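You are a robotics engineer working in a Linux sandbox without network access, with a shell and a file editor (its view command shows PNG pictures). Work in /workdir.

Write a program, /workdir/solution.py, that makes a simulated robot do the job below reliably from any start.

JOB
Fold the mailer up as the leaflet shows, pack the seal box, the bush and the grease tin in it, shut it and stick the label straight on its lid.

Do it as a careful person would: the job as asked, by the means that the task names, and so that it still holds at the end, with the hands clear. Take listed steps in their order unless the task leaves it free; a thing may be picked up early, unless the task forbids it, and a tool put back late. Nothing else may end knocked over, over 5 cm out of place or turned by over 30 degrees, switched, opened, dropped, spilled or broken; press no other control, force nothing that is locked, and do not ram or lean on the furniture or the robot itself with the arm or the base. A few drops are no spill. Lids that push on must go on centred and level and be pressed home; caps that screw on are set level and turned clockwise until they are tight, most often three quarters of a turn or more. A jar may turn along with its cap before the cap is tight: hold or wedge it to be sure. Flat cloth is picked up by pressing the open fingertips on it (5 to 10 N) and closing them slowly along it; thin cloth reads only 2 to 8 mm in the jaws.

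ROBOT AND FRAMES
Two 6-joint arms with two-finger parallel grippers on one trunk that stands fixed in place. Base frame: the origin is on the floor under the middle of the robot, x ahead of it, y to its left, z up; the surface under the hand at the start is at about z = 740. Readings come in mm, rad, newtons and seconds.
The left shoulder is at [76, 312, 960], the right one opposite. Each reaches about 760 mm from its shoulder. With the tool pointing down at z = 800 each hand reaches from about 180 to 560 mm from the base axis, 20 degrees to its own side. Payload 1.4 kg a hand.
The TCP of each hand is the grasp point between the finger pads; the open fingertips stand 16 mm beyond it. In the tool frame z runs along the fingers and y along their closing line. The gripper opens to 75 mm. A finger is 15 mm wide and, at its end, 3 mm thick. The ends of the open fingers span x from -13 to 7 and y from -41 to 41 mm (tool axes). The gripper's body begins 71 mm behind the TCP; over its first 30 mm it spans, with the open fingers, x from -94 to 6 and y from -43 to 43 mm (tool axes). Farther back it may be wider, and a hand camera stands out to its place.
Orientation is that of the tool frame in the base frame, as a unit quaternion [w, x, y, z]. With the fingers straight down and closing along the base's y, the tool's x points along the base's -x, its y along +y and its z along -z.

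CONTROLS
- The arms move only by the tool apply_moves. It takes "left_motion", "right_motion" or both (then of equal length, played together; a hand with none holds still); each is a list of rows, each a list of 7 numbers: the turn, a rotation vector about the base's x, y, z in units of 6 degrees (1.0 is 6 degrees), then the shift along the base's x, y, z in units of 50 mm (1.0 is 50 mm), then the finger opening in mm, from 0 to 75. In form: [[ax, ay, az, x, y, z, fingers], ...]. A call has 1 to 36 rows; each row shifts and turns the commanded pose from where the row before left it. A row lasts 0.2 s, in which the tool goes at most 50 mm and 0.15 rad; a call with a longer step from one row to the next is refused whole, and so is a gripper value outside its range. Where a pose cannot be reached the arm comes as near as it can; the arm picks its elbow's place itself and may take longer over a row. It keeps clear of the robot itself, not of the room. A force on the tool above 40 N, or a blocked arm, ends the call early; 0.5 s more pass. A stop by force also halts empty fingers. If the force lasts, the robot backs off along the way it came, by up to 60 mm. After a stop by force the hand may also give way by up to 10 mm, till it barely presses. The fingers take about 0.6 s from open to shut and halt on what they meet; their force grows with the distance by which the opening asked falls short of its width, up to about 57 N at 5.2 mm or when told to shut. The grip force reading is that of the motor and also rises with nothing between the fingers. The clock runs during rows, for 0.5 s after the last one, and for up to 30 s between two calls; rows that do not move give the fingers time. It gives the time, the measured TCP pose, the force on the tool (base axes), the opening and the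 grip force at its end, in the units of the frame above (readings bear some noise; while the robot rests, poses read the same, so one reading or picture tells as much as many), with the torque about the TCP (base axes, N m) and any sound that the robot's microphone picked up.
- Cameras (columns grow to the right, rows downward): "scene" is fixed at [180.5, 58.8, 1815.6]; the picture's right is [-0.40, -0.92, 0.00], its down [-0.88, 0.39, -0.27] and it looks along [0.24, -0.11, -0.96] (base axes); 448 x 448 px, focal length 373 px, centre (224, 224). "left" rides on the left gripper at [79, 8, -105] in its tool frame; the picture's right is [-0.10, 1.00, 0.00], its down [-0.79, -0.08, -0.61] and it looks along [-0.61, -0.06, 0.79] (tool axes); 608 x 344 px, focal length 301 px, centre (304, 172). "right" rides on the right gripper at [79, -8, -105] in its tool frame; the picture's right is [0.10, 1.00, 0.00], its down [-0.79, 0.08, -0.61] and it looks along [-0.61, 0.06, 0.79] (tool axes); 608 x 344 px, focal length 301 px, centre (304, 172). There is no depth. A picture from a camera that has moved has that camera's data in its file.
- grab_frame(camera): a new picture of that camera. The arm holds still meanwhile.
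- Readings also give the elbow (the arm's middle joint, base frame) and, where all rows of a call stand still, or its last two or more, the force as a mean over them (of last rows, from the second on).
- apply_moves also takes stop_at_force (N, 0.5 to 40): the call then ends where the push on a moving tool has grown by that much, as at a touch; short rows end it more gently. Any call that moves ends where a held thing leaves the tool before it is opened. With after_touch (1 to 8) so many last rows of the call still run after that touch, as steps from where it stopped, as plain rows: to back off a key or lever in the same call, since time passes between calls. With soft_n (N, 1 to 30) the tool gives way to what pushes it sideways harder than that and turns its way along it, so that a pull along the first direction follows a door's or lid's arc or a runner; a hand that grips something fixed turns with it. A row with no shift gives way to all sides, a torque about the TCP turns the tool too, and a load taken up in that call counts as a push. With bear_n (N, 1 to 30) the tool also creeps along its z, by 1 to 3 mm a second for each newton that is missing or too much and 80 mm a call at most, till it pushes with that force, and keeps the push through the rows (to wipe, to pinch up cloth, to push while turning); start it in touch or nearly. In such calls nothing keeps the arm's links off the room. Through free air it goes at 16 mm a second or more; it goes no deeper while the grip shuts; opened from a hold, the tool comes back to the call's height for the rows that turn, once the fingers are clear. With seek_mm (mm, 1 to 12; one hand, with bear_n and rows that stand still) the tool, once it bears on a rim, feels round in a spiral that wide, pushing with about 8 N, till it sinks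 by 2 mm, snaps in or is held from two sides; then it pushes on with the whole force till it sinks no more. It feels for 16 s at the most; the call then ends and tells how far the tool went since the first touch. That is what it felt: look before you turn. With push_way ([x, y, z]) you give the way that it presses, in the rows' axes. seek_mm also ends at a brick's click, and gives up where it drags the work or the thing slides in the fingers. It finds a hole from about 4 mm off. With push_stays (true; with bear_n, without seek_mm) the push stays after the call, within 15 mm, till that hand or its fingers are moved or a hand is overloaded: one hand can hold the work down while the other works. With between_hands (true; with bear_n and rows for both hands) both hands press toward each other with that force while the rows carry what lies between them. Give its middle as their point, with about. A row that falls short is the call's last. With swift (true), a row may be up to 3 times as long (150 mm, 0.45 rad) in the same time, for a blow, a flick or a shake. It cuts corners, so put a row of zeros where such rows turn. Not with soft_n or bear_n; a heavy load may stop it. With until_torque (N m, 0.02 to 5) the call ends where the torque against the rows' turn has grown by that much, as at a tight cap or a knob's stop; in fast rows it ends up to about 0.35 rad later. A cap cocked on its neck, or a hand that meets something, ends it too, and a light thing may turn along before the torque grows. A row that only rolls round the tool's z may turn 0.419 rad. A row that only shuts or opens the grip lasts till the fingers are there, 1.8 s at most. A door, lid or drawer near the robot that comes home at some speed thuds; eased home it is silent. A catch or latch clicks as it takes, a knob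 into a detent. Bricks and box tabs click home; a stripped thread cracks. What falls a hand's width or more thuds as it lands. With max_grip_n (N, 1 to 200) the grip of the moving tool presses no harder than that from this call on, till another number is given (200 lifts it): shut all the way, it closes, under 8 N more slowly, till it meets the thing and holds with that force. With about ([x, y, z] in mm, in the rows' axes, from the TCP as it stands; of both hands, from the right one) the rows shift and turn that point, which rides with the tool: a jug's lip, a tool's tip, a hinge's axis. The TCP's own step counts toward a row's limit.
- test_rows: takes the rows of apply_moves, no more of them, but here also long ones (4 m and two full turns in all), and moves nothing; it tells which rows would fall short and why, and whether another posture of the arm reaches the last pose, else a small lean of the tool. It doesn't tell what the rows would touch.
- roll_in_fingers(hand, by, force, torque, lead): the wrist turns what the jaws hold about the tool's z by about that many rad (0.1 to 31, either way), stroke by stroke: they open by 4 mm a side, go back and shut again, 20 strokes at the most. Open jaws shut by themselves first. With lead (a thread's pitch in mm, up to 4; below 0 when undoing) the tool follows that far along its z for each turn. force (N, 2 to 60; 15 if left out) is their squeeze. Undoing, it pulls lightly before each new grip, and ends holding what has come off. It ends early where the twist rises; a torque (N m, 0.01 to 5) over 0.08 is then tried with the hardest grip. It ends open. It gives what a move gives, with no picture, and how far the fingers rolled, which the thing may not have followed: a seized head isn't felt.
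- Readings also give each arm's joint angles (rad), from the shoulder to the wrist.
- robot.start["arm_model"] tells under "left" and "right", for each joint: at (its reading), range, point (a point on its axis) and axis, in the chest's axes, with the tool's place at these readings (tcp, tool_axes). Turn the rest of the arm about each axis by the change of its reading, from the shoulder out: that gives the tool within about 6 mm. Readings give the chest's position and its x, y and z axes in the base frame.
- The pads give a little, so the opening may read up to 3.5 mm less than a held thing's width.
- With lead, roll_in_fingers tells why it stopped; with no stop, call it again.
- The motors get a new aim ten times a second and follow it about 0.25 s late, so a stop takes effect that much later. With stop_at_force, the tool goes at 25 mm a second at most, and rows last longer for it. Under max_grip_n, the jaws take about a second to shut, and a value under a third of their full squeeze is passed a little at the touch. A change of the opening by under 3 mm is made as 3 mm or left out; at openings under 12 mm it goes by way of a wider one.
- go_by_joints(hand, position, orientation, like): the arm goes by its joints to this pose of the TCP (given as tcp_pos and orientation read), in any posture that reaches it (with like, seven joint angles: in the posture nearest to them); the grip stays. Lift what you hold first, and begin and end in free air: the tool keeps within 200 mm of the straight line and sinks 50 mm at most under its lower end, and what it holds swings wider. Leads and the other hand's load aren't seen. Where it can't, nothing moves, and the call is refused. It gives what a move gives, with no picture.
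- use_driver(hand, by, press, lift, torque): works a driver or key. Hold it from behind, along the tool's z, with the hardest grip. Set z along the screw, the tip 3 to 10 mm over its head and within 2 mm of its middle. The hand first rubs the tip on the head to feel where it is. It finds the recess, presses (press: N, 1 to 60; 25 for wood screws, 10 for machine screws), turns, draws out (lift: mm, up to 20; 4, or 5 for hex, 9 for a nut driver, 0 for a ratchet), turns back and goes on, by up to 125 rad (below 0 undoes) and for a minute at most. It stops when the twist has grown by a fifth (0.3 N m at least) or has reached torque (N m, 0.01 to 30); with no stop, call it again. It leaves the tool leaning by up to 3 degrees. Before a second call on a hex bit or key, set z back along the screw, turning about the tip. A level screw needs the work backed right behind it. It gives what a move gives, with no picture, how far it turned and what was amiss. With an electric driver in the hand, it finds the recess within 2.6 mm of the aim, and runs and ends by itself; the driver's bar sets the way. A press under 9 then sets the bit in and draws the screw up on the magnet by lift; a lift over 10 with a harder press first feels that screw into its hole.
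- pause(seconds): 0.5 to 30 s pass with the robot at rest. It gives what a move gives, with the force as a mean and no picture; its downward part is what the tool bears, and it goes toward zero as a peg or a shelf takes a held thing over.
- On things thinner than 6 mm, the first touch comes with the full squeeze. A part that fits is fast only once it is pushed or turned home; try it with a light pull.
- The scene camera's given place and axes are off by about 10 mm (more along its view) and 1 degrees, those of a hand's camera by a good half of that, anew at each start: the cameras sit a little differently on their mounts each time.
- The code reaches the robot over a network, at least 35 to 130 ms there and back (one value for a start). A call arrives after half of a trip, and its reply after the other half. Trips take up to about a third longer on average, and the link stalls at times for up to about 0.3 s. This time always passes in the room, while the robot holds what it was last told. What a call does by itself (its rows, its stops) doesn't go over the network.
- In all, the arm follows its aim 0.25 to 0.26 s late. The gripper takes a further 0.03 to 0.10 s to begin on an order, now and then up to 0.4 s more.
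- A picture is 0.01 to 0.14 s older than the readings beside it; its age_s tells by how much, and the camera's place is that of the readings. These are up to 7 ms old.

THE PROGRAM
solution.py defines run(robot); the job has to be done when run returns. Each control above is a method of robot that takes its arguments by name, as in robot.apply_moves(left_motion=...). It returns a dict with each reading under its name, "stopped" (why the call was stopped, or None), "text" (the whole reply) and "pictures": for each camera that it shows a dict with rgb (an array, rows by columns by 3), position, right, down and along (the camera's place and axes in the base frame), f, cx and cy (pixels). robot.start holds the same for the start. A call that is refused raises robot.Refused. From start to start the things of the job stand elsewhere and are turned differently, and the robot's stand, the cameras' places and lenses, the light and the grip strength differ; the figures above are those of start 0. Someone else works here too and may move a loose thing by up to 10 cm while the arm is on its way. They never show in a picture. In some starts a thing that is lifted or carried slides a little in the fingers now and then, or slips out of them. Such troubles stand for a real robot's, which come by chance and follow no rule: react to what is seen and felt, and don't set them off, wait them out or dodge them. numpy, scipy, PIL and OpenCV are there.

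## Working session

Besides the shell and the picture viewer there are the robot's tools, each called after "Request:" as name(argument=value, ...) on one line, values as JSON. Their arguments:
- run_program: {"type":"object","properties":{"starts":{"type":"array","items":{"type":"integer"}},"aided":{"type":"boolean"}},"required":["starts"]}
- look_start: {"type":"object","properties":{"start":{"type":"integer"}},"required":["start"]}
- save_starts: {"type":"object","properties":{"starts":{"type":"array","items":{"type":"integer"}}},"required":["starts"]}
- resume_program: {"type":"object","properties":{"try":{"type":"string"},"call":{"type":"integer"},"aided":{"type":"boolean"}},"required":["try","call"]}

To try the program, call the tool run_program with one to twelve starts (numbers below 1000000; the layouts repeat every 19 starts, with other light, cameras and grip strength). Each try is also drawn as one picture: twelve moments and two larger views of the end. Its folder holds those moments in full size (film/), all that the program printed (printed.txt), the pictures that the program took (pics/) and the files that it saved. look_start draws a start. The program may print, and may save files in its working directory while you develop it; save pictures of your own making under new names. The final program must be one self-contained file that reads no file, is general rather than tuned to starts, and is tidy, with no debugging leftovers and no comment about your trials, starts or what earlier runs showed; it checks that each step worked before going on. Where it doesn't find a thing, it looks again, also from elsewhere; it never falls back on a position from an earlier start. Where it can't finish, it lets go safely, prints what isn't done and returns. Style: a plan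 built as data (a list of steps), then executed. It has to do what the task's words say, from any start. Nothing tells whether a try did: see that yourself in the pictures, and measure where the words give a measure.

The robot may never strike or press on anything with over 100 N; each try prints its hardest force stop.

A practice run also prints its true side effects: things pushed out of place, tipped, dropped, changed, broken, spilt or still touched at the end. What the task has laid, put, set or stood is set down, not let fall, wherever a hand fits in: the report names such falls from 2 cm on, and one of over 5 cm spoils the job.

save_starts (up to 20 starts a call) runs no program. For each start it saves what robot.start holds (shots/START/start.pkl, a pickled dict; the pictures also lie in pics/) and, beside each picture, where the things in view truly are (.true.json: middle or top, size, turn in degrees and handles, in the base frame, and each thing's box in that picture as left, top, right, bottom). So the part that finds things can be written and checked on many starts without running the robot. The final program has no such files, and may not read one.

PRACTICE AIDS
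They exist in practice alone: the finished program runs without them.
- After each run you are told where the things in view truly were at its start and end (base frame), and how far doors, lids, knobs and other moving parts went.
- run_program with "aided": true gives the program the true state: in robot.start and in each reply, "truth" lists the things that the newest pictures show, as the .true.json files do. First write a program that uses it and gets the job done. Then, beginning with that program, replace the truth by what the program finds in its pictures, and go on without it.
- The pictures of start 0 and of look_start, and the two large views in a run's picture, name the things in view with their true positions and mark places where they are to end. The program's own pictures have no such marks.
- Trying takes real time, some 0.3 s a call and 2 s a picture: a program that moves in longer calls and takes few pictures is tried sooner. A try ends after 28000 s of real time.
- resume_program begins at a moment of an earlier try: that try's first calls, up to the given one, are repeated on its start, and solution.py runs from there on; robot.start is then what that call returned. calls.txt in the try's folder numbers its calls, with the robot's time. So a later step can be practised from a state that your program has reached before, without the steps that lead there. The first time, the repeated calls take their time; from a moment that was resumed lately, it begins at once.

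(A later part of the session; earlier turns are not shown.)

View /workdir/tmp/a.png

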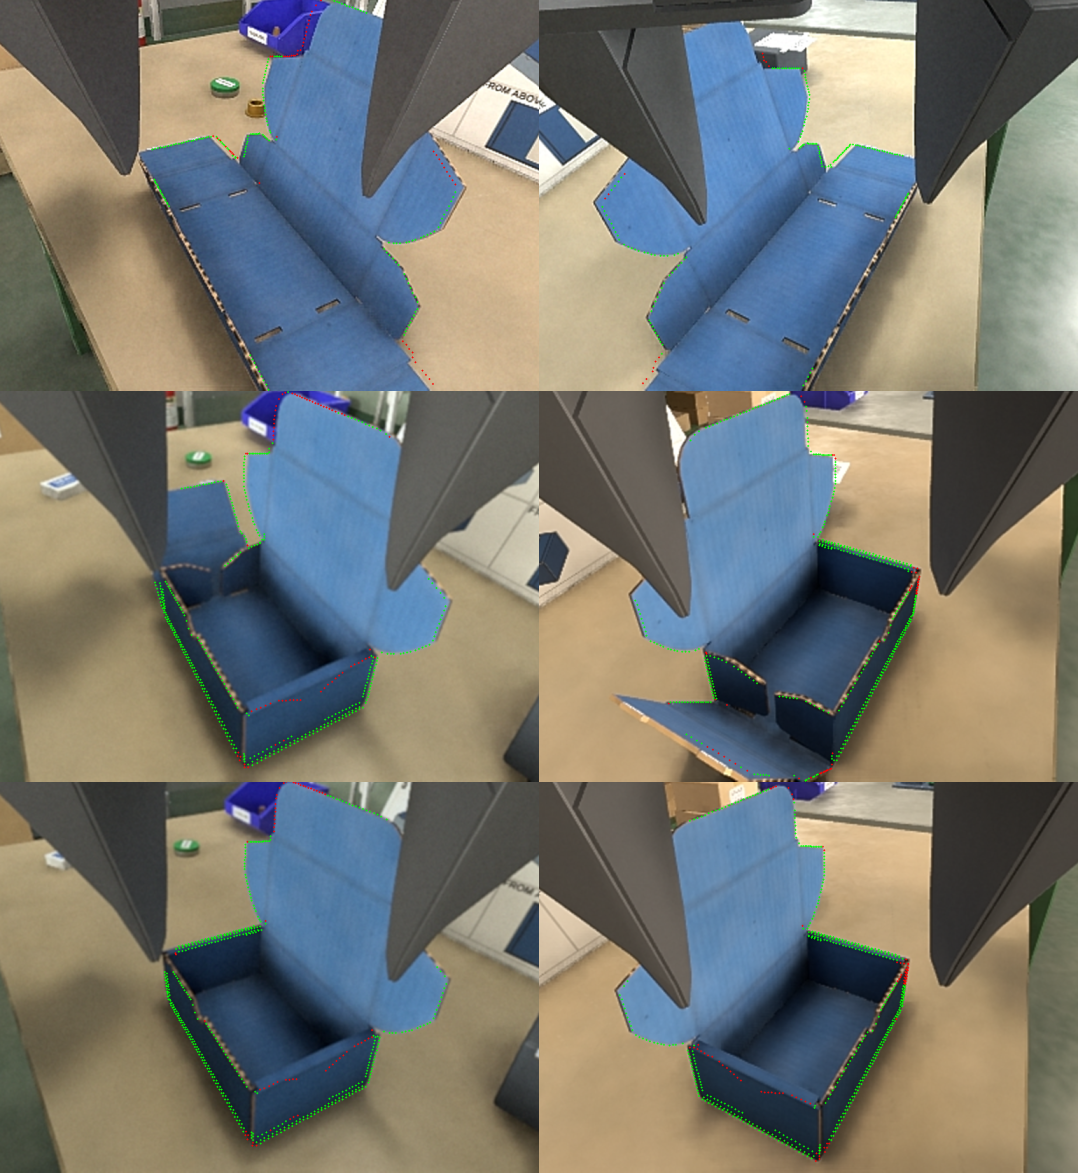

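```bash
cd /workdir && wc -l dev/src/*.py && cat dev/src/1_arm.py
```

```text
   301 dev/src/1_arm.py
   350 dev/src/2_see.py
   161 dev/src/2_things.py
   238 dev/src/3_cell.py
   302 dev/src/4_fold.py
   128 dev/src/5_lid.py
   176 dev/src/6_pack.py
   152 dev/src/7_label.py
   163 dev/src/8_place.py
   113 dev/src/9_plan.py
  2084 total
"""Fold a roll-end mailer, pack three parts in it, shut it and label it.

Lengths are in mm, forces in N and angles in degrees, but for the arms' joints (rad).
The mailer's own frame has its origin under the middle of its floor, u to the right,
v toward the lid and z up. Moves are written for its right side and mirrored for the left.
"""
import re
from collections import Counter, namedtuple
from contextlib import suppress
from copy import deepcopy
from functools import lru_cache, partial
from itertools import product

import cv2
import numpy as np
from scipy.ndimage import distance_transform_edt, map_coordinates
from scipy.optimize import least_squares
from scipy.spatial import ConvexHull
from scipy.spatial.transform import Rotation

TABLE = 740.0
RIGHT, LEFT = 1, -1
NAME = {RIGHT: "right", LEFT: "left"}


class Trouble(Exception):
    """A step did not go as it should."""


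# ---------------------------------------------------------------- geometry

def vec(*values):
    return np.array(values, float)


UP = vec(0, 0, 1)


def sind(angle):
    return np.sin(np.radians(angle))


def cosd(angle):
    return np.cos(np.radians(angle))


def rx(angle):
    c, s = cosd(angle), sind(angle)
    return np.array([[1, 0, 0], [0, c, -s], [0, s, c]])


def ry(angle):
    c, s = cosd(angle), sind(angle)
    return np.array([[c, 0, s], [0, 1, 0], [-s, 0, c]])


def rz(angle):
    c, s = cosd(angle), sind(angle)
    return np.array([[c, -s, 0], [s, c, 0], [0, 0, 1]])


def rotation(vector):
    return Rotation.from_rotvec(vector, degrees=True).as_matrix()


def turn_of(matrix):
    return Rotation.from_matrix(matrix).as_rotvec(degrees=True)


def norm(vectors):
    return np.linalg.norm(vectors, axis=-1)


def unit(vectors):
    return vectors / (norm(vectors)[..., None] + 1e-9)


def wrap(angle, period=360):
    return (angle + period / 2) % period - period / 2


def attitude(head, lean=0, tilt=0):
    """Tool axes, fingers down, with the camera's side facing the heading `head`.

    `lean` moves the wrist toward that heading, `tilt` to the right of it, where the tool's +y is.
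    """
    return rz(head) @ ry(lean) @ rx(tilt) @ np.diag([1.0, -1, -1])


# ---------------------------------------------------------------- arms

# A waypoint: the point between the fingertips, the tool's axes, the opening,
# the wrench that the tool is to exert there, and the mm per row on the way to it.
Way = namedtuple("Way", "tip axes grip load pace", defaults=(np.zeros(6), 40))

TIP = vec(0, 0, 16)
FLANGE = vec(166.3, 0, -44)
TOOL_ON_FLANGE = np.array([[0, 0, 1.0], [0, 1, 0], [-1, 0, 0]])
JOINT_RANGE = np.array([[-2.58, 2.58], [-1.535, 2.059], [-1.30, 1.483],
                        [-1.535, 1.535], [-1.535, 1.535], [-2.059, 2.059]])
JOINT_STIFFNESS = vec(80, 60, 60, 12, 12, 10)
JOINT_LAG = np.radians([0.1, 0.3, 0.17, 0.3, 0.3, 0.2])
LINK_WEIGHTS = vec(1.5, 1, 0.45, 0.4, 0.7) * 9.81e-3
# Errors of an arm: joint offsets, sag per N m, and the camera's shift and turn on its mount.
ERROR_MEAN = np.r_[np.zeros(6), 0, 0.05, 0.17, 0.8, 0.5, 0, np.zeros(6)]
ERROR_SPREAD = np.r_[1.5, 1.5, 2, 3, 2, 2, 0.01, 0.08, 0.12, 0.3, 0.3, 0.01, 6, 5, 6, 0.6, 0.6, 0.6]
# Cross-sections of a finger from its end to its root: z, least x, thickness.
FINGER = [(16, -7, 3), (-12, -31, 9), (-57, -93, 21)]


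def block(xs, ys, zs):
    return np.array(list(product(xs, ys, zs)), float)


TRUNK_FRONT = block((110, 130, 150), np.arange(-450, 451, 10), np.linspace(840, 893, 5))


def hand_parts(grip):
    """Corners of the hand's convex parts in tool axes, from the point between the fingertips."""
    sections = [block((x, 7), (grip / 2, grip / 2 + thick), (z,)) for z, x, thick in FINGER]
    finger = [np.r_[a, b] for a, b in zip(sections, sections[1:])]
    parts = finger + [part * (1, -1, 1) for part in finger]
    half = max(43, grip / 2 + 22)
    parts += [block((-94, 7), (-half, half), (-57, -100)), block((-77, -11), (-33, 33), (-100, -200)),
              block((66, 96), (-20, 20), (-100, -130))]
    return [part - TIP for part in parts]


def filled(corners, steps):
    """Points on the lines between any two corners."""
    first, second = corners[np.array(np.triu_indices(len(corners), 1))]
    return np.concatenate([corners] + [first + (second - first) * k / steps for k in range(1, steps)])


@lru_cache
def hand_cloud(grip):
    return np.unique(np.concatenate([filled(part, 4) for part in hand_parts(grip)]), axis=0)


def hand_points(way):
    return hand_cloud(round(way.grip)) @ way.axes.T + way.tip


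@lru_cache
def hand_planes(grip):
    return [np.unique(ConvexHull(part).equations.round(4), axis=0) for part in hand_parts(grip)]


def hand_gap(way, points):
    """How far the hand stays from these points, up to 50 mm."""
    local = (points - way.tip) @ way.axes
    local = local[norm(local - (0, 0, -100)) < 200]
    return min((local @ planes[:, :3].T + planes[:, 3]).max(1).min(initial=50) for planes in hand_planes(round(way.grip)))


def joint_margin(joints):
    """How far the joints are from their limits; a stretched elbow counts as nearer, as it gains little reach."""
    margins = np.minimum(joints - JOINT_RANGE[:, 0], JOINT_RANGE[:, 1] - joints)
    return np.minimum(margins.min(-1), 0.7 * (joints[..., 2] - JOINT_RANGE[2, 0]) ** 2)


class Arm:
    """One arm: its kinematics, its calibrated errors and what it was last told."""

    def __init__(self, side, start):
        self.side, self.name = side, NAME[side]
        self.shoulder = vec(60, -300 * side, 960)
        self.errors = ERROR_MEAN.copy()
        self.read(start)
        self.restart()
        picture = start["pictures"][self.name]
        tcp, axes = self.sent
        self.camera_place = axes.T @ (picture["position"] - tcp)
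        self.camera_axes = rotation(turn_of(axes.T @ np.c_[picture["right"], picture["down"], picture["along"]]))

    def chain(self, joints):
        """The TCP, the tool's axes, and a point and the direction of each joint's axis."""
        offsets = [(0, 0, 0), (20, 0, 0), (0, 0, 264), (245, 0, 60), (74, 0, 0), (0, 0, 0)]
        point, axes, points, directions = self.shoulder, np.eye(3), [], []
        for offset, axis, angle in zip(offsets, (2, 1, 1, 1, 2, 0), np.degrees(joints)):
            point = point + axes @ offset
            points.append(point)
            directions.append(axes[:, axis])
            axes = axes @ (rx, ry, rz)[axis](angle)
        return point + axes @ FLANGE, axes @ TOOL_ON_FLANGE, np.array(points), np.array(directions)

    def inverse(self, tcp, axes):
        """The joints for a pose of the TCP, or for an array of poses."""
        flange = axes @ TOOL_ON_FLANGE.T
        x, y, z = np.moveaxis(tcp - flange @ FLANGE - self.shoulder, -1, 0)
        swing, flange = np.arctan2(y, x), np.moveaxis(flange, (-2, -1), (0, 1))
        ahead = np.cos(swing) * flange[0] + np.sin(swing) * flange[1]
        aside = np.cos(swing) * flange[1] - np.sin(swing) * flange[0]
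        pitch = np.arctan2(-flange[2, 0], ahead[0])
        out, up = np.hypot(x, y) - 20 - 74 * np.cos(pitch), z + 74 * np.sin(pitch)
        forearm = np.hypot(245, 60)
        bend = np.arccos(np.clip((out ** 2 + up ** 2 - 264 ** 2 - forearm ** 2) / (2 * 264 * forearm), -1, 1))
        shoulder = np.arctan2(out, up) - np.arctan2(forearm * np.sin(bend), 264 + forearm * np.cos(bend))
        elbow = bend - np.arctan2(245, 60)
        return np.stack([swing, shoulder, elbow, pitch - shoulder - elbow,
                         np.arcsin(np.clip(aside[0], -1, 1)), np.arctan2(-aside[2], aside[1])], -1)

    def gravity(self, joints):
        _, axes, points, directions = self.chain(joints)
        centres = np.r_[(points[1:4] + points[2:5]) / 2, points[4] + np.outer((20, 75), axes[:, 2])]
        arms = np.array([LINK_WEIGHTS[j - 1:] @ (centres[j - 1:] - points[j]) for j in range(1, 6)])
        return np.r_[0, arms[:, 0] * directions[1:, 1] - arms[:, 1] * directions[1:, 0]]

    def deflection(self, torques, errors):
        return np.radians(errors[:6] + errors[6:12] * torques)

    def joints_for(self, tip, axes):
        """The joint readings at which the fingertips truly have this pose."""
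        true = joints = self.inverse(tip - axes @ TIP, axes)
        for _ in range(2):
            joints = true - self.deflection(self.gravity(joints), self.errors)
        return joints

    def pose(self, joints=None):
        """Where the fingertips truly are at these joint readings (default: the present ones)."""
        joints = self.joints if joints is None else joints
        tcp, axes = self.chain(joints + self.deflection(self.gravity(joints), self.errors))[:2]
        return tcp + axes @ TIP, axes

    def room(self, way):
        """How freely this pose is reached: the lesser of the gap to the trunk and 100 times the joints' margin."""
        return min(100 * joint_margin(self.joints_for(way.tip, way.axes)), hand_gap(way, TRUNK_FRONT))

    def camera(self, joints, torques, errors):
        tcp, axes = self.chain(joints + self.deflection(torques, errors))[:2]
        place, camera_axes = self.mount(errors)
        return tcp + axes @ place, axes @ camera_axes

    def mount(self, errors):
        return self.camera_place + errors[12:15], self.camera_axes @ rotation(errors[15:18])

    def read(self, reply):
        q, s = reply[self.name + "_joint angles"], self.side
        rough = vec(s * q[0], q[1], q[3] - np.pi / 2, q[4], s * (np.pi / 2 - q[5]), s * q[6])
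        self.joints = self.inverse(vec(*reply[self.name + "_tcp_pos"]), self.chain(rough)[1])
        self.width = reply[self.name + "_gripper_width"]
        self.force = vec(*reply[self.name + "_ft_force"])

    def restart(self):
        """Takes the measured pose as the commanded one, as the robot does after a stop."""
        self.aim, self.lag = self.joints, np.zeros(6)
        self.sent = self.chain(self.joints)[:2]
        self.goal = Way(*self.pose(), self.goal.grip if hasattr(self, "goal") else min(self.width, 75))

    def trim(self):
        """In free air: makes the next row correct most of what the arm fell short by."""
        miss = self.aim - self.joints
        share = 1.0 if np.abs(miss).max() > 0.02 else 0.6
        self.sent = self.chain(self.aim + self.lag - share * miss)[:2]

    def sample(self, ways, by_joints=False):
        """The path through these waypoints as (joints, opening, wrench), one for each row."""
        samples, last, joints = [], self.goal, self.aim
        for way in ways:
            turn = turn_of(way.axes @ last.axes.T)
            end = self.joints_for(way.tip, way.axes)
            if by_joints:
                between = [self.chain(joints + (end - joints) * k)[:2] for k in np.linspace(0, 1, 9)]
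                length = 8 * max(norm(b[0] - a[0]) for a, b in zip(between, between[1:]))
                angle = 8 * max(norm(turn_of(b[1] @ a[1].T)) for a, b in zip(between, between[1:]))
            else:
                length, angle = norm(way.tip - last.tip), norm(turn)
            count = int(np.ceil(max(1, length / way.pace, angle / min(6.5, way.pace / 3),
                                    norm((way.load - last.load)[:3]) / 3)))
            for k in np.arange(1, count + 1) / count:
                step = joints + (end - joints) * k if by_joints else self.joints_for(
                    last.tip + (way.tip - last.tip) * k, rotation(turn * k) @ last.axes)
                samples.append((step, last.grip + (way.grip - last.grip) * k,
                                last.load + (way.load - last.load) * k))
            last, joints = way, end
        return samples

    def levers(self, joints):
        """The joints' torques for each unit of a wrench at the fingertips."""
        tcp, axes, points, directions = self.chain(joints)
        return np.c_[np.cross(directions, (tcp + axes @ TIP - points) / 1000), directions]

    def wind_up(self, joints, load):
        """How far the soft joints must be told to go on for the tool to exert this wrench."""
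        return self.levers(joints) @ load / JOINT_STIFFNESS

    def lacking_force(self):
        """The further force that would bring the fingertips to their goal."""
        levers = self.levers(self.joints)[:, :3]
        return np.linalg.solve(1000 * levers.T / JOINT_STIFFNESS @ levers + np.eye(3), self.goal.tip - self.pose()[0])

    def row(self, joints, grip, load):
        self.lag = np.clip(self.lag + 2 * (joints - self.aim), -JOINT_LAG, JOINT_LAG)
        self.aim = joints
        tcp, axes = self.chain(joints + self.lag + self.wind_up(joints, load))[:2]
        turn, shift = turn_of(axes @ self.sent[1].T), tcp - self.sent[0]
        share = min(1, 8.5 / (norm(turn) + 1e-9), 49.5 / (norm(shift) + 1e-9))
        self.sent = self.sent[0] + shift * share, rotation(turn * share) @ self.sent[1]
        return [float(x) for x in (*(turn * share / 6), *(shift * share / 50), grip)]
```

```bash
cd /workdir && cat dev/src/2_see.py
```

```text
# ---------------------------------------------------------------- pictures

def outward(project, points, tangents, normals):
    """Pixel positions of edge points and the unit normals there that point the way of `normals`."""
    pixels = project(points)
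    across = unit((project(points + tangents) - pixels)[:, ::-1] * (1, -1))
    return pixels, across * np.sign(((project(points + normals) - pixels) * across).sum(1))[:, None]


def sample(image, pixels, order=1):
    return map_coordinates(image, [pixels[..., 1], pixels[..., 0]], order=order, cval=np.nan, output=float)


def find_edges(image, inside, pixels, normals, reach):
    """Seeks, within `reach` px along each normal, where `image` drops on leaving the mask `inside`.

    Returns the places and the drops as a share of the level within (nan where nothing is seen).
    """
    steps = np.arange(-reach - 3, reach + 3.1, 0.5)
    probes = pixels[:, None] + normals[:, None] * steps[:, None]
    level = sample(image, probes)
    drop = (level[:, 3:-9] - level[:, 9:-3]) / np.maximum(level[:, 1:-11], 20)
    drop *= sample(inside, probes[:, 1:-11], 0)
    merit = np.minimum(np.nan_to_num(drop), 1) + 0.05 * np.nan_to_num(drop) - 0.35 * np.abs(steps[6:-6]) / reach
    rows, best = np.arange(len(pixels))[:, None], merit.argmax(1)[:, None]
    around = best + 6 + np.arange(-4, 4)
    slope = np.nan_to_num(level[rows, around] - level[rows, around + 1]).clip(0) + 1e-6
    offset = (slope * (steps[around] + 0.25)).sum(1) / slope.sum(1)
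    return pixels + normals * offset[:, None], drop[rows, best][:, 0]


class View:
    """A picture, its camera's pose, and what the hands hide in it."""

    def __init__(self, picture, place, axes, hands):
        self.rgb, self.place, self.axes, self.read = picture["rgb"], place, axes, (place, axes)
        self.focal, self.centre = picture["f"], vec(picture["cx"], picture["cy"]) - 0.5
        self.hidden = np.zeros(self.rgb.shape[:2], np.uint8)
        for corners in hands:
            between = filled(corners, 5)
            ahead = between[(between - place) @ axes[:, 2] > 15]
            if len(ahead) > 2:
                cv2.fillConvexPoly(self.hidden, cv2.convexHull(self.project(ahead).astype(np.int32)), 1)
        self.hidden = cv2.dilate(self.hidden, np.ones((13, 13), np.uint8)) > 0

    def project(self, points, place=None, axes=None):
        local = (points - (self.place if place is None else place)) @ (self.axes if axes is None else axes)
        return local[..., :2] / np.maximum(local[..., 2:], 1) * self.focal + self.centre

    def rays(self, pixels):
        return unit(np.c_[(pixels - self.centre) / self.focal, np.ones(len(pixels))] @ self.axes.T)

    def on_plane(self, pixels, height):
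        rays = self.rays(np.asarray(pixels, float).reshape(-1, 2))
        return self.place + rays * ((height - self.place[2]) / np.minimum(rays[:, 2:], -1e-3))

    def blueness(self):
        """How much blue exceeds red, and where the picture has the card's colour (nan if hidden)."""
        red, green, blue = np.moveaxis(self.rgb.astype(np.float32), 2, 0)
        excess = blue - red
        card = (excess > 0.2 * (blue + red) + 4) & (green - red > 0.2 * excess)
        return np.where(self.hidden, np.nan, excess), np.where(self.hidden, np.nan, card)


# ---------------------------------------------------------------- the mailer

CARD = 2.6
Panel = namedtuple("Panel", "parent hinge out corners")


def mailer_panels():
    """The blank's panels: what each hangs on, a point of its crease, the way out from it, its outline."""
    def both(half):
        return half + [(-u, v) for u, v in half[::-1]]

    def flip(corners, u_sign, v_sign=1):
        return [(u * u_sign, v * v_sign) for u, v in corners][::u_sign * v_sign]

    def strip(u0, half0, u1, half1):
        return [(u0, -half0), (u1, -half1), (u1, half1), (u0, half0)]

    ear = [(87.3, 57), (130, 57.5), (136.6, 61), (136.6, 94.8), (111.7, 109), (87.3, 110.6)]
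    wing = [(80, 114.5), (86.8, 116.7), (98.5, 122), (109, 131.3), (119, 143.8), (129.1, 159.8),
            (129.2, 193.8), (80, 211.1)]
    tuck = [(74.8, 218.3), (74.8, 249.4), (72.8, 257.6), (68.5, 264.1), (62.5, 268.7), (54.1, 270.9)]
    panels = {
        "floor": Panel(None, (0, 0), (0, 1), both([(90.8, -54), (90.8, 54)])),
        "front wall": Panel("floor", (0, -54), (0, -1),
                            both([(4, -102), (9, -106), (11, -112.5), (87.3, -112.5), (87.3, -54)])),
        "back wall": Panel("floor", (0, 54), (0, 1), both([(87.3, 54), (87.3, 113)])),
        "lid": Panel("back wall", (0, 113), (0, 1), both([(80, 113), (80, 218.3)])),
        "tuck flap": Panel("lid", (0, 218.3), (0, 1), both(tuck)),
    }
    for s, side in NAME.items():
        for name, parent, u, corners in (
                ("front ear", "front wall", 87.3, flip(ear, 1, -1)),
                ("back ear", "back wall", 87.3, ear),
                ("lid wing", "lid", 80, wing),
                ("outer wall", "floor", 90.8, strip(90.8, 55.3, 150, 55.3)),
                ("wall top", side + " outer wall", 150, strip(150, 51.3, 156.6, 51)),
                ("inner wall", side + " wall top", 156.6, strip(156.6, 51, 212.4, 48.2))):
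            panels[f"{side} {name}"] = Panel(parent, (s * u, 0), (s, 0), flip(corners, s))
    return panels


PANELS = mailer_panels()
RASTER_ORIGIN = vec(220, 120)


def blank_raster():
    """The flat blank at 1 px per mm, each panel filled with its number."""
    raster = np.full((400, 440), -1, np.int16)
    for number, panel in enumerate(PANELS.values()):
        cv2.fillPoly(raster, [np.round(panel.corners + RASTER_ORIGIN).astype(np.int32)], number)
    return raster


def blank_borders():
    """Points along the panels' borders: panel number, place, outward normal, and whether it is a cut."""
    rows = []
    for number, panel in enumerate(PANELS.values()):
        corners = np.array(panel.corners, float)
        for a, b in zip(corners, np.roll(corners, -1, 0)):
            along = unit(b - a)
            normal = vec(along[1], -along[0])
            for distance in np.arange(2.5, norm(b - a) - 2.4, 3.5):
                point = a + along * distance
                column, line = np.round(point + 1.6 * normal + RASTER_ORIGIN).astype(int)
                rows.append((number, *point, 0, *normal, 0, RASTER[line, column] < 0))
    rows = np.array(rows)
    return rows[:, 0].astype(int), rows[:, 1:4], rows[:, 4:7], rows[:, 7] > 0


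RASTER = blank_raster()
BORDER_PANEL, BORDER_POINT, BORDER_NORMAL, BORDER_CUT = blank_borders()


class Mailer:
    """The mailer's place on the table (x, y, turn) and the angle of each crease."""

    def __init__(self, place, folds=None):
        self.place = vec(*place)
        self.folds = dict(folds or dict.fromkeys(PANELS, 0.0))

    def changed(self, shift=0, folds=()):
        return Mailer(self.place + shift, {**self.folds, **dict(folds)})

    @property
    def origin(self):
        return vec(*self.place[:2], TABLE)

    @property
    def axes(self):
        return rz(self.place[2])

    def frames(self):
        """For each panel, the turn and shift that take its middle sheet from the blank to the room."""
        frames = {None: (self.axes, self.origin + UP * CARD / 2)}
        for name, panel in PANELS.items():
            axes, shift = frames[panel.parent]
            (out_u, out_v), hinge = panel.out, vec(*panel.hinge, 0)
            fold = ry(-out_u * self.folds[name]) if out_u else rx(out_v * self.folds[name])
            frames[name] = axes @ fold, shift + axes @ (hinge - fold @ hinge)
        return (np.array([frames[name][k] for name in PANELS]) for k in (0, 1))

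    def points(self, numbers, flat):
        axes, shifts = self.frames()
        return np.einsum("nij,nj->ni", axes[numbers], flat) + shifts[numbers]

    def surface(self, spacing, without=()):
        """Points spread over the panels."""
        lines, columns = np.nonzero(~np.isin(RASTER[::spacing, ::spacing], (-1, *without)))
        flat = np.c_[np.c_[columns, lines] * spacing - RASTER_ORIGIN, np.zeros(len(lines))]
        return self.points(RASTER[lines * spacing, columns * spacing], flat)

    def depth(self, eye, rays):
        """How far each ray goes before it meets a panel."""
        axes, shifts = self.frames()
        eyes, local = np.einsum("pji,pj->pi", axes, eye - shifts), rays @ axes
        reach = -eyes[:, None, 2] / np.where(np.abs(local[..., 2]) < 1e-6, 1e-6, local[..., 2])
        spot = eyes[:, None, :2] + local[..., :2] * reach[..., None] + RASTER_ORIGIN
        spot = np.round(spot.clip(0, (439, 399))).astype(int)
        met = (RASTER[spot[..., 1], spot[..., 0]] == np.arange(len(PANELS))[:, None]) & (reach > 0)
        return np.where(met, reach, np.inf).min(0)

    def edges(self, view, only=slice(None)):
        """The border points at which this view should show the card's colour end.

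        Returns their panels, their places on the blank, their pixels and the outward normals there.
        """
        numbers, flat, cut = BORDER_PANEL[only], BORDER_POINT[only], BORDER_CUT[only]
        axes = next(self.frames())[numbers]
        faces = axes[:, :, 2]
        normals = np.einsum("nij,nj->ni", axes, BORDER_NORMAL[only])
        toward = view.place - self.points(numbers, flat)
        distance, facing = norm(toward), (unit(toward) * faces).sum(1)
        flat = flat + np.outer(np.sign(facing), UP * CARD / 2)
        points = self.points(numbers, flat)
        pixels, across = outward(view.project, points, np.cross(faces, normals), normals)
        seen = self.depth(view.place, unit(points - normals - view.place)) > distance - 3 - 3 / (abs(facing) + 0.01)
        alone = np.isinf(self.depth(view.place, view.rays(pixels + across * (2 + 3 * view.focal / distance)[:, None])))
        rim = cut & ((unit(toward) * normals).sum(1) * CARD * view.focal / distance > 1.2)
        keep = seen & (alone | rim) & (abs(facing) > 0.15) & (toward @ view.axes[:, 2] < -30)
        return numbers[keep], flat[keep], pixels[keep], across[keep]


def match_edges(mailer, view, colours, reach, only=slice(None)):
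    """Pairs the mailer's borders with edges in a view; also tells how many were looked for."""
    numbers, flat, pixels, across = mailer.edges(view, only)
    found, drop = find_edges(*colours, pixels, across, reach)
    good = np.nan_to_num(drop) > 0.55
    return (numbers[good], flat[good], found[good], across[good]), int(np.isfinite(drop).sum())


def support(mailer, views, colours, reach=3, only=slice(None)):
    """How many border points show an edge where they should, and how many could."""
    matches = [match_edges(mailer, view, colour, reach, only) for view, colour in zip(views, colours)]
    return sum(len(match[0]) for match, _ in matches), sum(count for _, count in matches)


def search_place(mailer, views, colours, span, without=()):
    """The place within `span` (x, y, turn) at which most of the mailer lies on the card's colour."""
    body = (mailer.surface(12, without) - mailer.origin) @ mailer.axes
    maps = [np.pad(np.nan_to_num(3 * card - 2), 1) for _, card in colours]
    place = mailer.place
    for scale in (1, 0.2):
        dx, dy, turns = (np.linspace(-s, s, n) * scale for s, n in zip(span, (21, 21, 13)))
        shifts, scores = block(dx + place[0], dy + place[1], (TABLE,)), 0
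        points = np.array([body @ rz(place[2] + turn).T + shifts[:, None] for turn in turns], np.float32)
        for view, merit in zip(views, maps):
            spot = (view.project(points) + 1.5).clip(0, np.array(merit.shape[::-1]) - 1).astype(int)
            scores = scores + merit[spot[..., 1], spot[..., 0]].sum(-1)
        turn, shift = np.unravel_index(np.argmax(scores), scores.shape)
        place = vec(*shifts[shift, :2], place[2] + turns[turn])
    return Mailer(place, mailer.folds)


def refine(mailer, views, colours, creases, reaches, only=slice(None), give=0.2):
    """Fits the mailer's place, these creases and small errors of the cameras to the edges in the views.

    `give` is the weight, in px per mm, that keeps the place where it was. The views take their new poses.
    """
    count = 3 + len(creases)
    weights = np.r_[np.full(3, give), np.full(len(creases), 0.3), np.tile((1, 1, 1, 4, 4, 4), len(views))]

    def changed(x):
        folds = ((name, mailer.folds[name] + d) for name, d in zip(creases, x[3:]))
        return mailer.changed(x[:3], folds), [(view.read[0] + d[:3], rotation(d[3:]) @ view.read[1])
                                              for view, d in zip(views, x[count:].reshape(-1, 6))]

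    x = np.concatenate([np.zeros(count)] + [np.r_[view.place - view.read[0], turn_of(view.axes @ view.read[1].T)]
                                            for view in views])
    fitted = mailer
    for reach in reaches:
        matches = [match_edges(fitted, view, colour, reach, only)[0] for view, colour in zip(views, colours)]
        scale = max(reach / 4, 0.8)

        def misfit(x):
            trial, poses = changed(x)
            gaps = np.concatenate([((view.project(trial.points(numbers, flat), *pose) - found) * across).sum(1)
                                   for view, pose, (numbers, flat, found, across) in zip(views, poses, matches)])
            return np.r_[np.sign(gaps) * np.sqrt(np.log1p((gaps / scale) ** 2)) * min(scale, 1), x * weights]

        x = least_squares(misfit, x, max_nfev=8).x
        fitted, poses = changed(x)
        for view, pose in zip(views, poses):
            view.place, view.axes = pose
    return fitted


def carried_by(*creases):
    """The numbers of the panels that turn with these creases."""
    family = list(creases)
    for name, panel in PANELS.items():
        family += [name] * (panel.parent in family)
    return [list(PANELS).index(name) for name in family]


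def scan_crease(mailer, views, colours, crease, low, high, only):
    """Tries a crease over its range and keeps the angle that the edges bear out best."""
    trials = [mailer.changed(folds={crease: angle}) for angle in np.arange(low, high + 1, 2.0)]
    counts = np.array([support(trial, views, colours, 2, only) for trial in trials])
    return trials[np.argmax(np.convolve(counts @ (1, -0.35), (0.4, 1, 0.4), "same"))]


def track(mailer, views, ranges, span):
    """The mailer as the views show it, and the share of its edges that they bear out."""
    colours = [view.blueness() for view in views]
    mailer = mailer.changed(folds={name: np.clip(mailer.folds[name], *limits) for name, limits in ranges.items()})
    unsure = carried_by(*ranges)
    mailer = search_place(mailer, views, colours, span, unsure)
    mailer = refine(mailer, views, colours, [], (8, 4), ~np.isin(BORDER_PANEL, unsure))
    names = list(ranges)
    for k, name in enumerate(names):
        later = [other for other in names[k + 1:] if carried_by(other)[0] in carried_by(name)]
        only = np.isin(BORDER_PANEL, carried_by(name)) & ~np.isin(BORDER_PANEL, carried_by(*later))
        mailer = scan_crease(mailer, views, colours, name, *ranges[name], only)
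    mailer = refine(mailer, views, colours, list(PANELS)[1:], (6, 4, 3))
    found, sought = support(mailer, views, colours, 2)
    return mailer, found / max(sought, 100)


def locate_camera(mailer, view):
    """The camera's pose from the blank's outline, with a weight matrix for it; None if it won't fit."""
    colours, place, axes, x = view.blueness(), view.place, view.axes, np.zeros(6)
    for reach in (36, 24, 14, 8, 4, 3):
        (numbers, flat, found, across), count = match_edges(mailer, view, colours, reach)
        if len(found) < 40:
            return None
        points = mailer.points(numbers, flat)

        def misfit(x):
            pixels = view.project(points, place + x[:3], rotation(x[3:] / 3.5) @ axes)
            return np.r_[((pixels - found) * across).sum(1), x * reach / 150]

        fit = least_squares(misfit, x, loss="cauchy", f_scale=reach / 5)
        x = fit.x
        view.place, view.axes = place + x[:3], rotation(x[3:] / 3.5) @ axes
    if np.median(np.abs(fit.fun[:-6])) > 0.45 or len(found) < 0.7 * count:
        return None
    spread = np.linalg.inv(fit.jac.T @ fit.jac) * 0.3 ** 2 + np.eye(6) * 0.6 ** 2
    return np.linalg.cholesky(np.linalg.inv(spread)).T


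def locate_fingers(arm, views):
    """Points on the open fingertips' outline (tool axes), their pixels and the outline's normals."""
    tint = np.mean([np.abs(view.rgb[..., 2].astype(float) - view.rgb[..., 0]) for view in views], 0)
    grey = np.median(tint[:110]) - tint
    inside = (grey > 0.5 * np.median(grey[230:270, 150:190])).astype(float)
    corners = np.array([(7, 7, -5), (7, 3, 16), (7, 0, 16), (-7, 0, 16), (-19, 0, 0)]) + (0, arm.width / 2, 0)
    rows = [(mirror * (a + (b - a) * k), mirror * unit(b - a), mirror * vec(*normal))
            for mirror in (vec(1, 1, 1), vec(1, -1, 1))
            for a, b, normal, shares in zip(corners, corners[1:], [(0, 1, 0), (0, 0, 1), (0, -1, 0), (0, -1, 0)],
                                            [np.linspace(0.1, 0.85, 6), (0.4, 0.5, 0.6), (0.3, 0.5, 0.7), (0.3, 0.6)])
            for k in shares]
    points, tangents, normals = map(np.array, zip(*rows))
    x = np.zeros(6)

    def project(points, x):
        return views[0].project(points, *arm.mount(np.r_[np.zeros(12), x * ERROR_SPREAD[12:]]))

    for reach in (28, 20, 12, 6, 3, 3):
        pixels, across = outward(lambda p: project(p, x), points, tangents, normals)
        found, drop = find_edges(grey, inside, pixels, across, reach)
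        good = np.nan_to_num(drop) > 0.35
        x = least_squares(lambda x: np.r_[((project(points, x) - found) * across).sum(1)[good], x * 0.5],
                          x, loss="soft_l1", f_scale=reach / 4).x
    return points[good], found[good], across[good]
```

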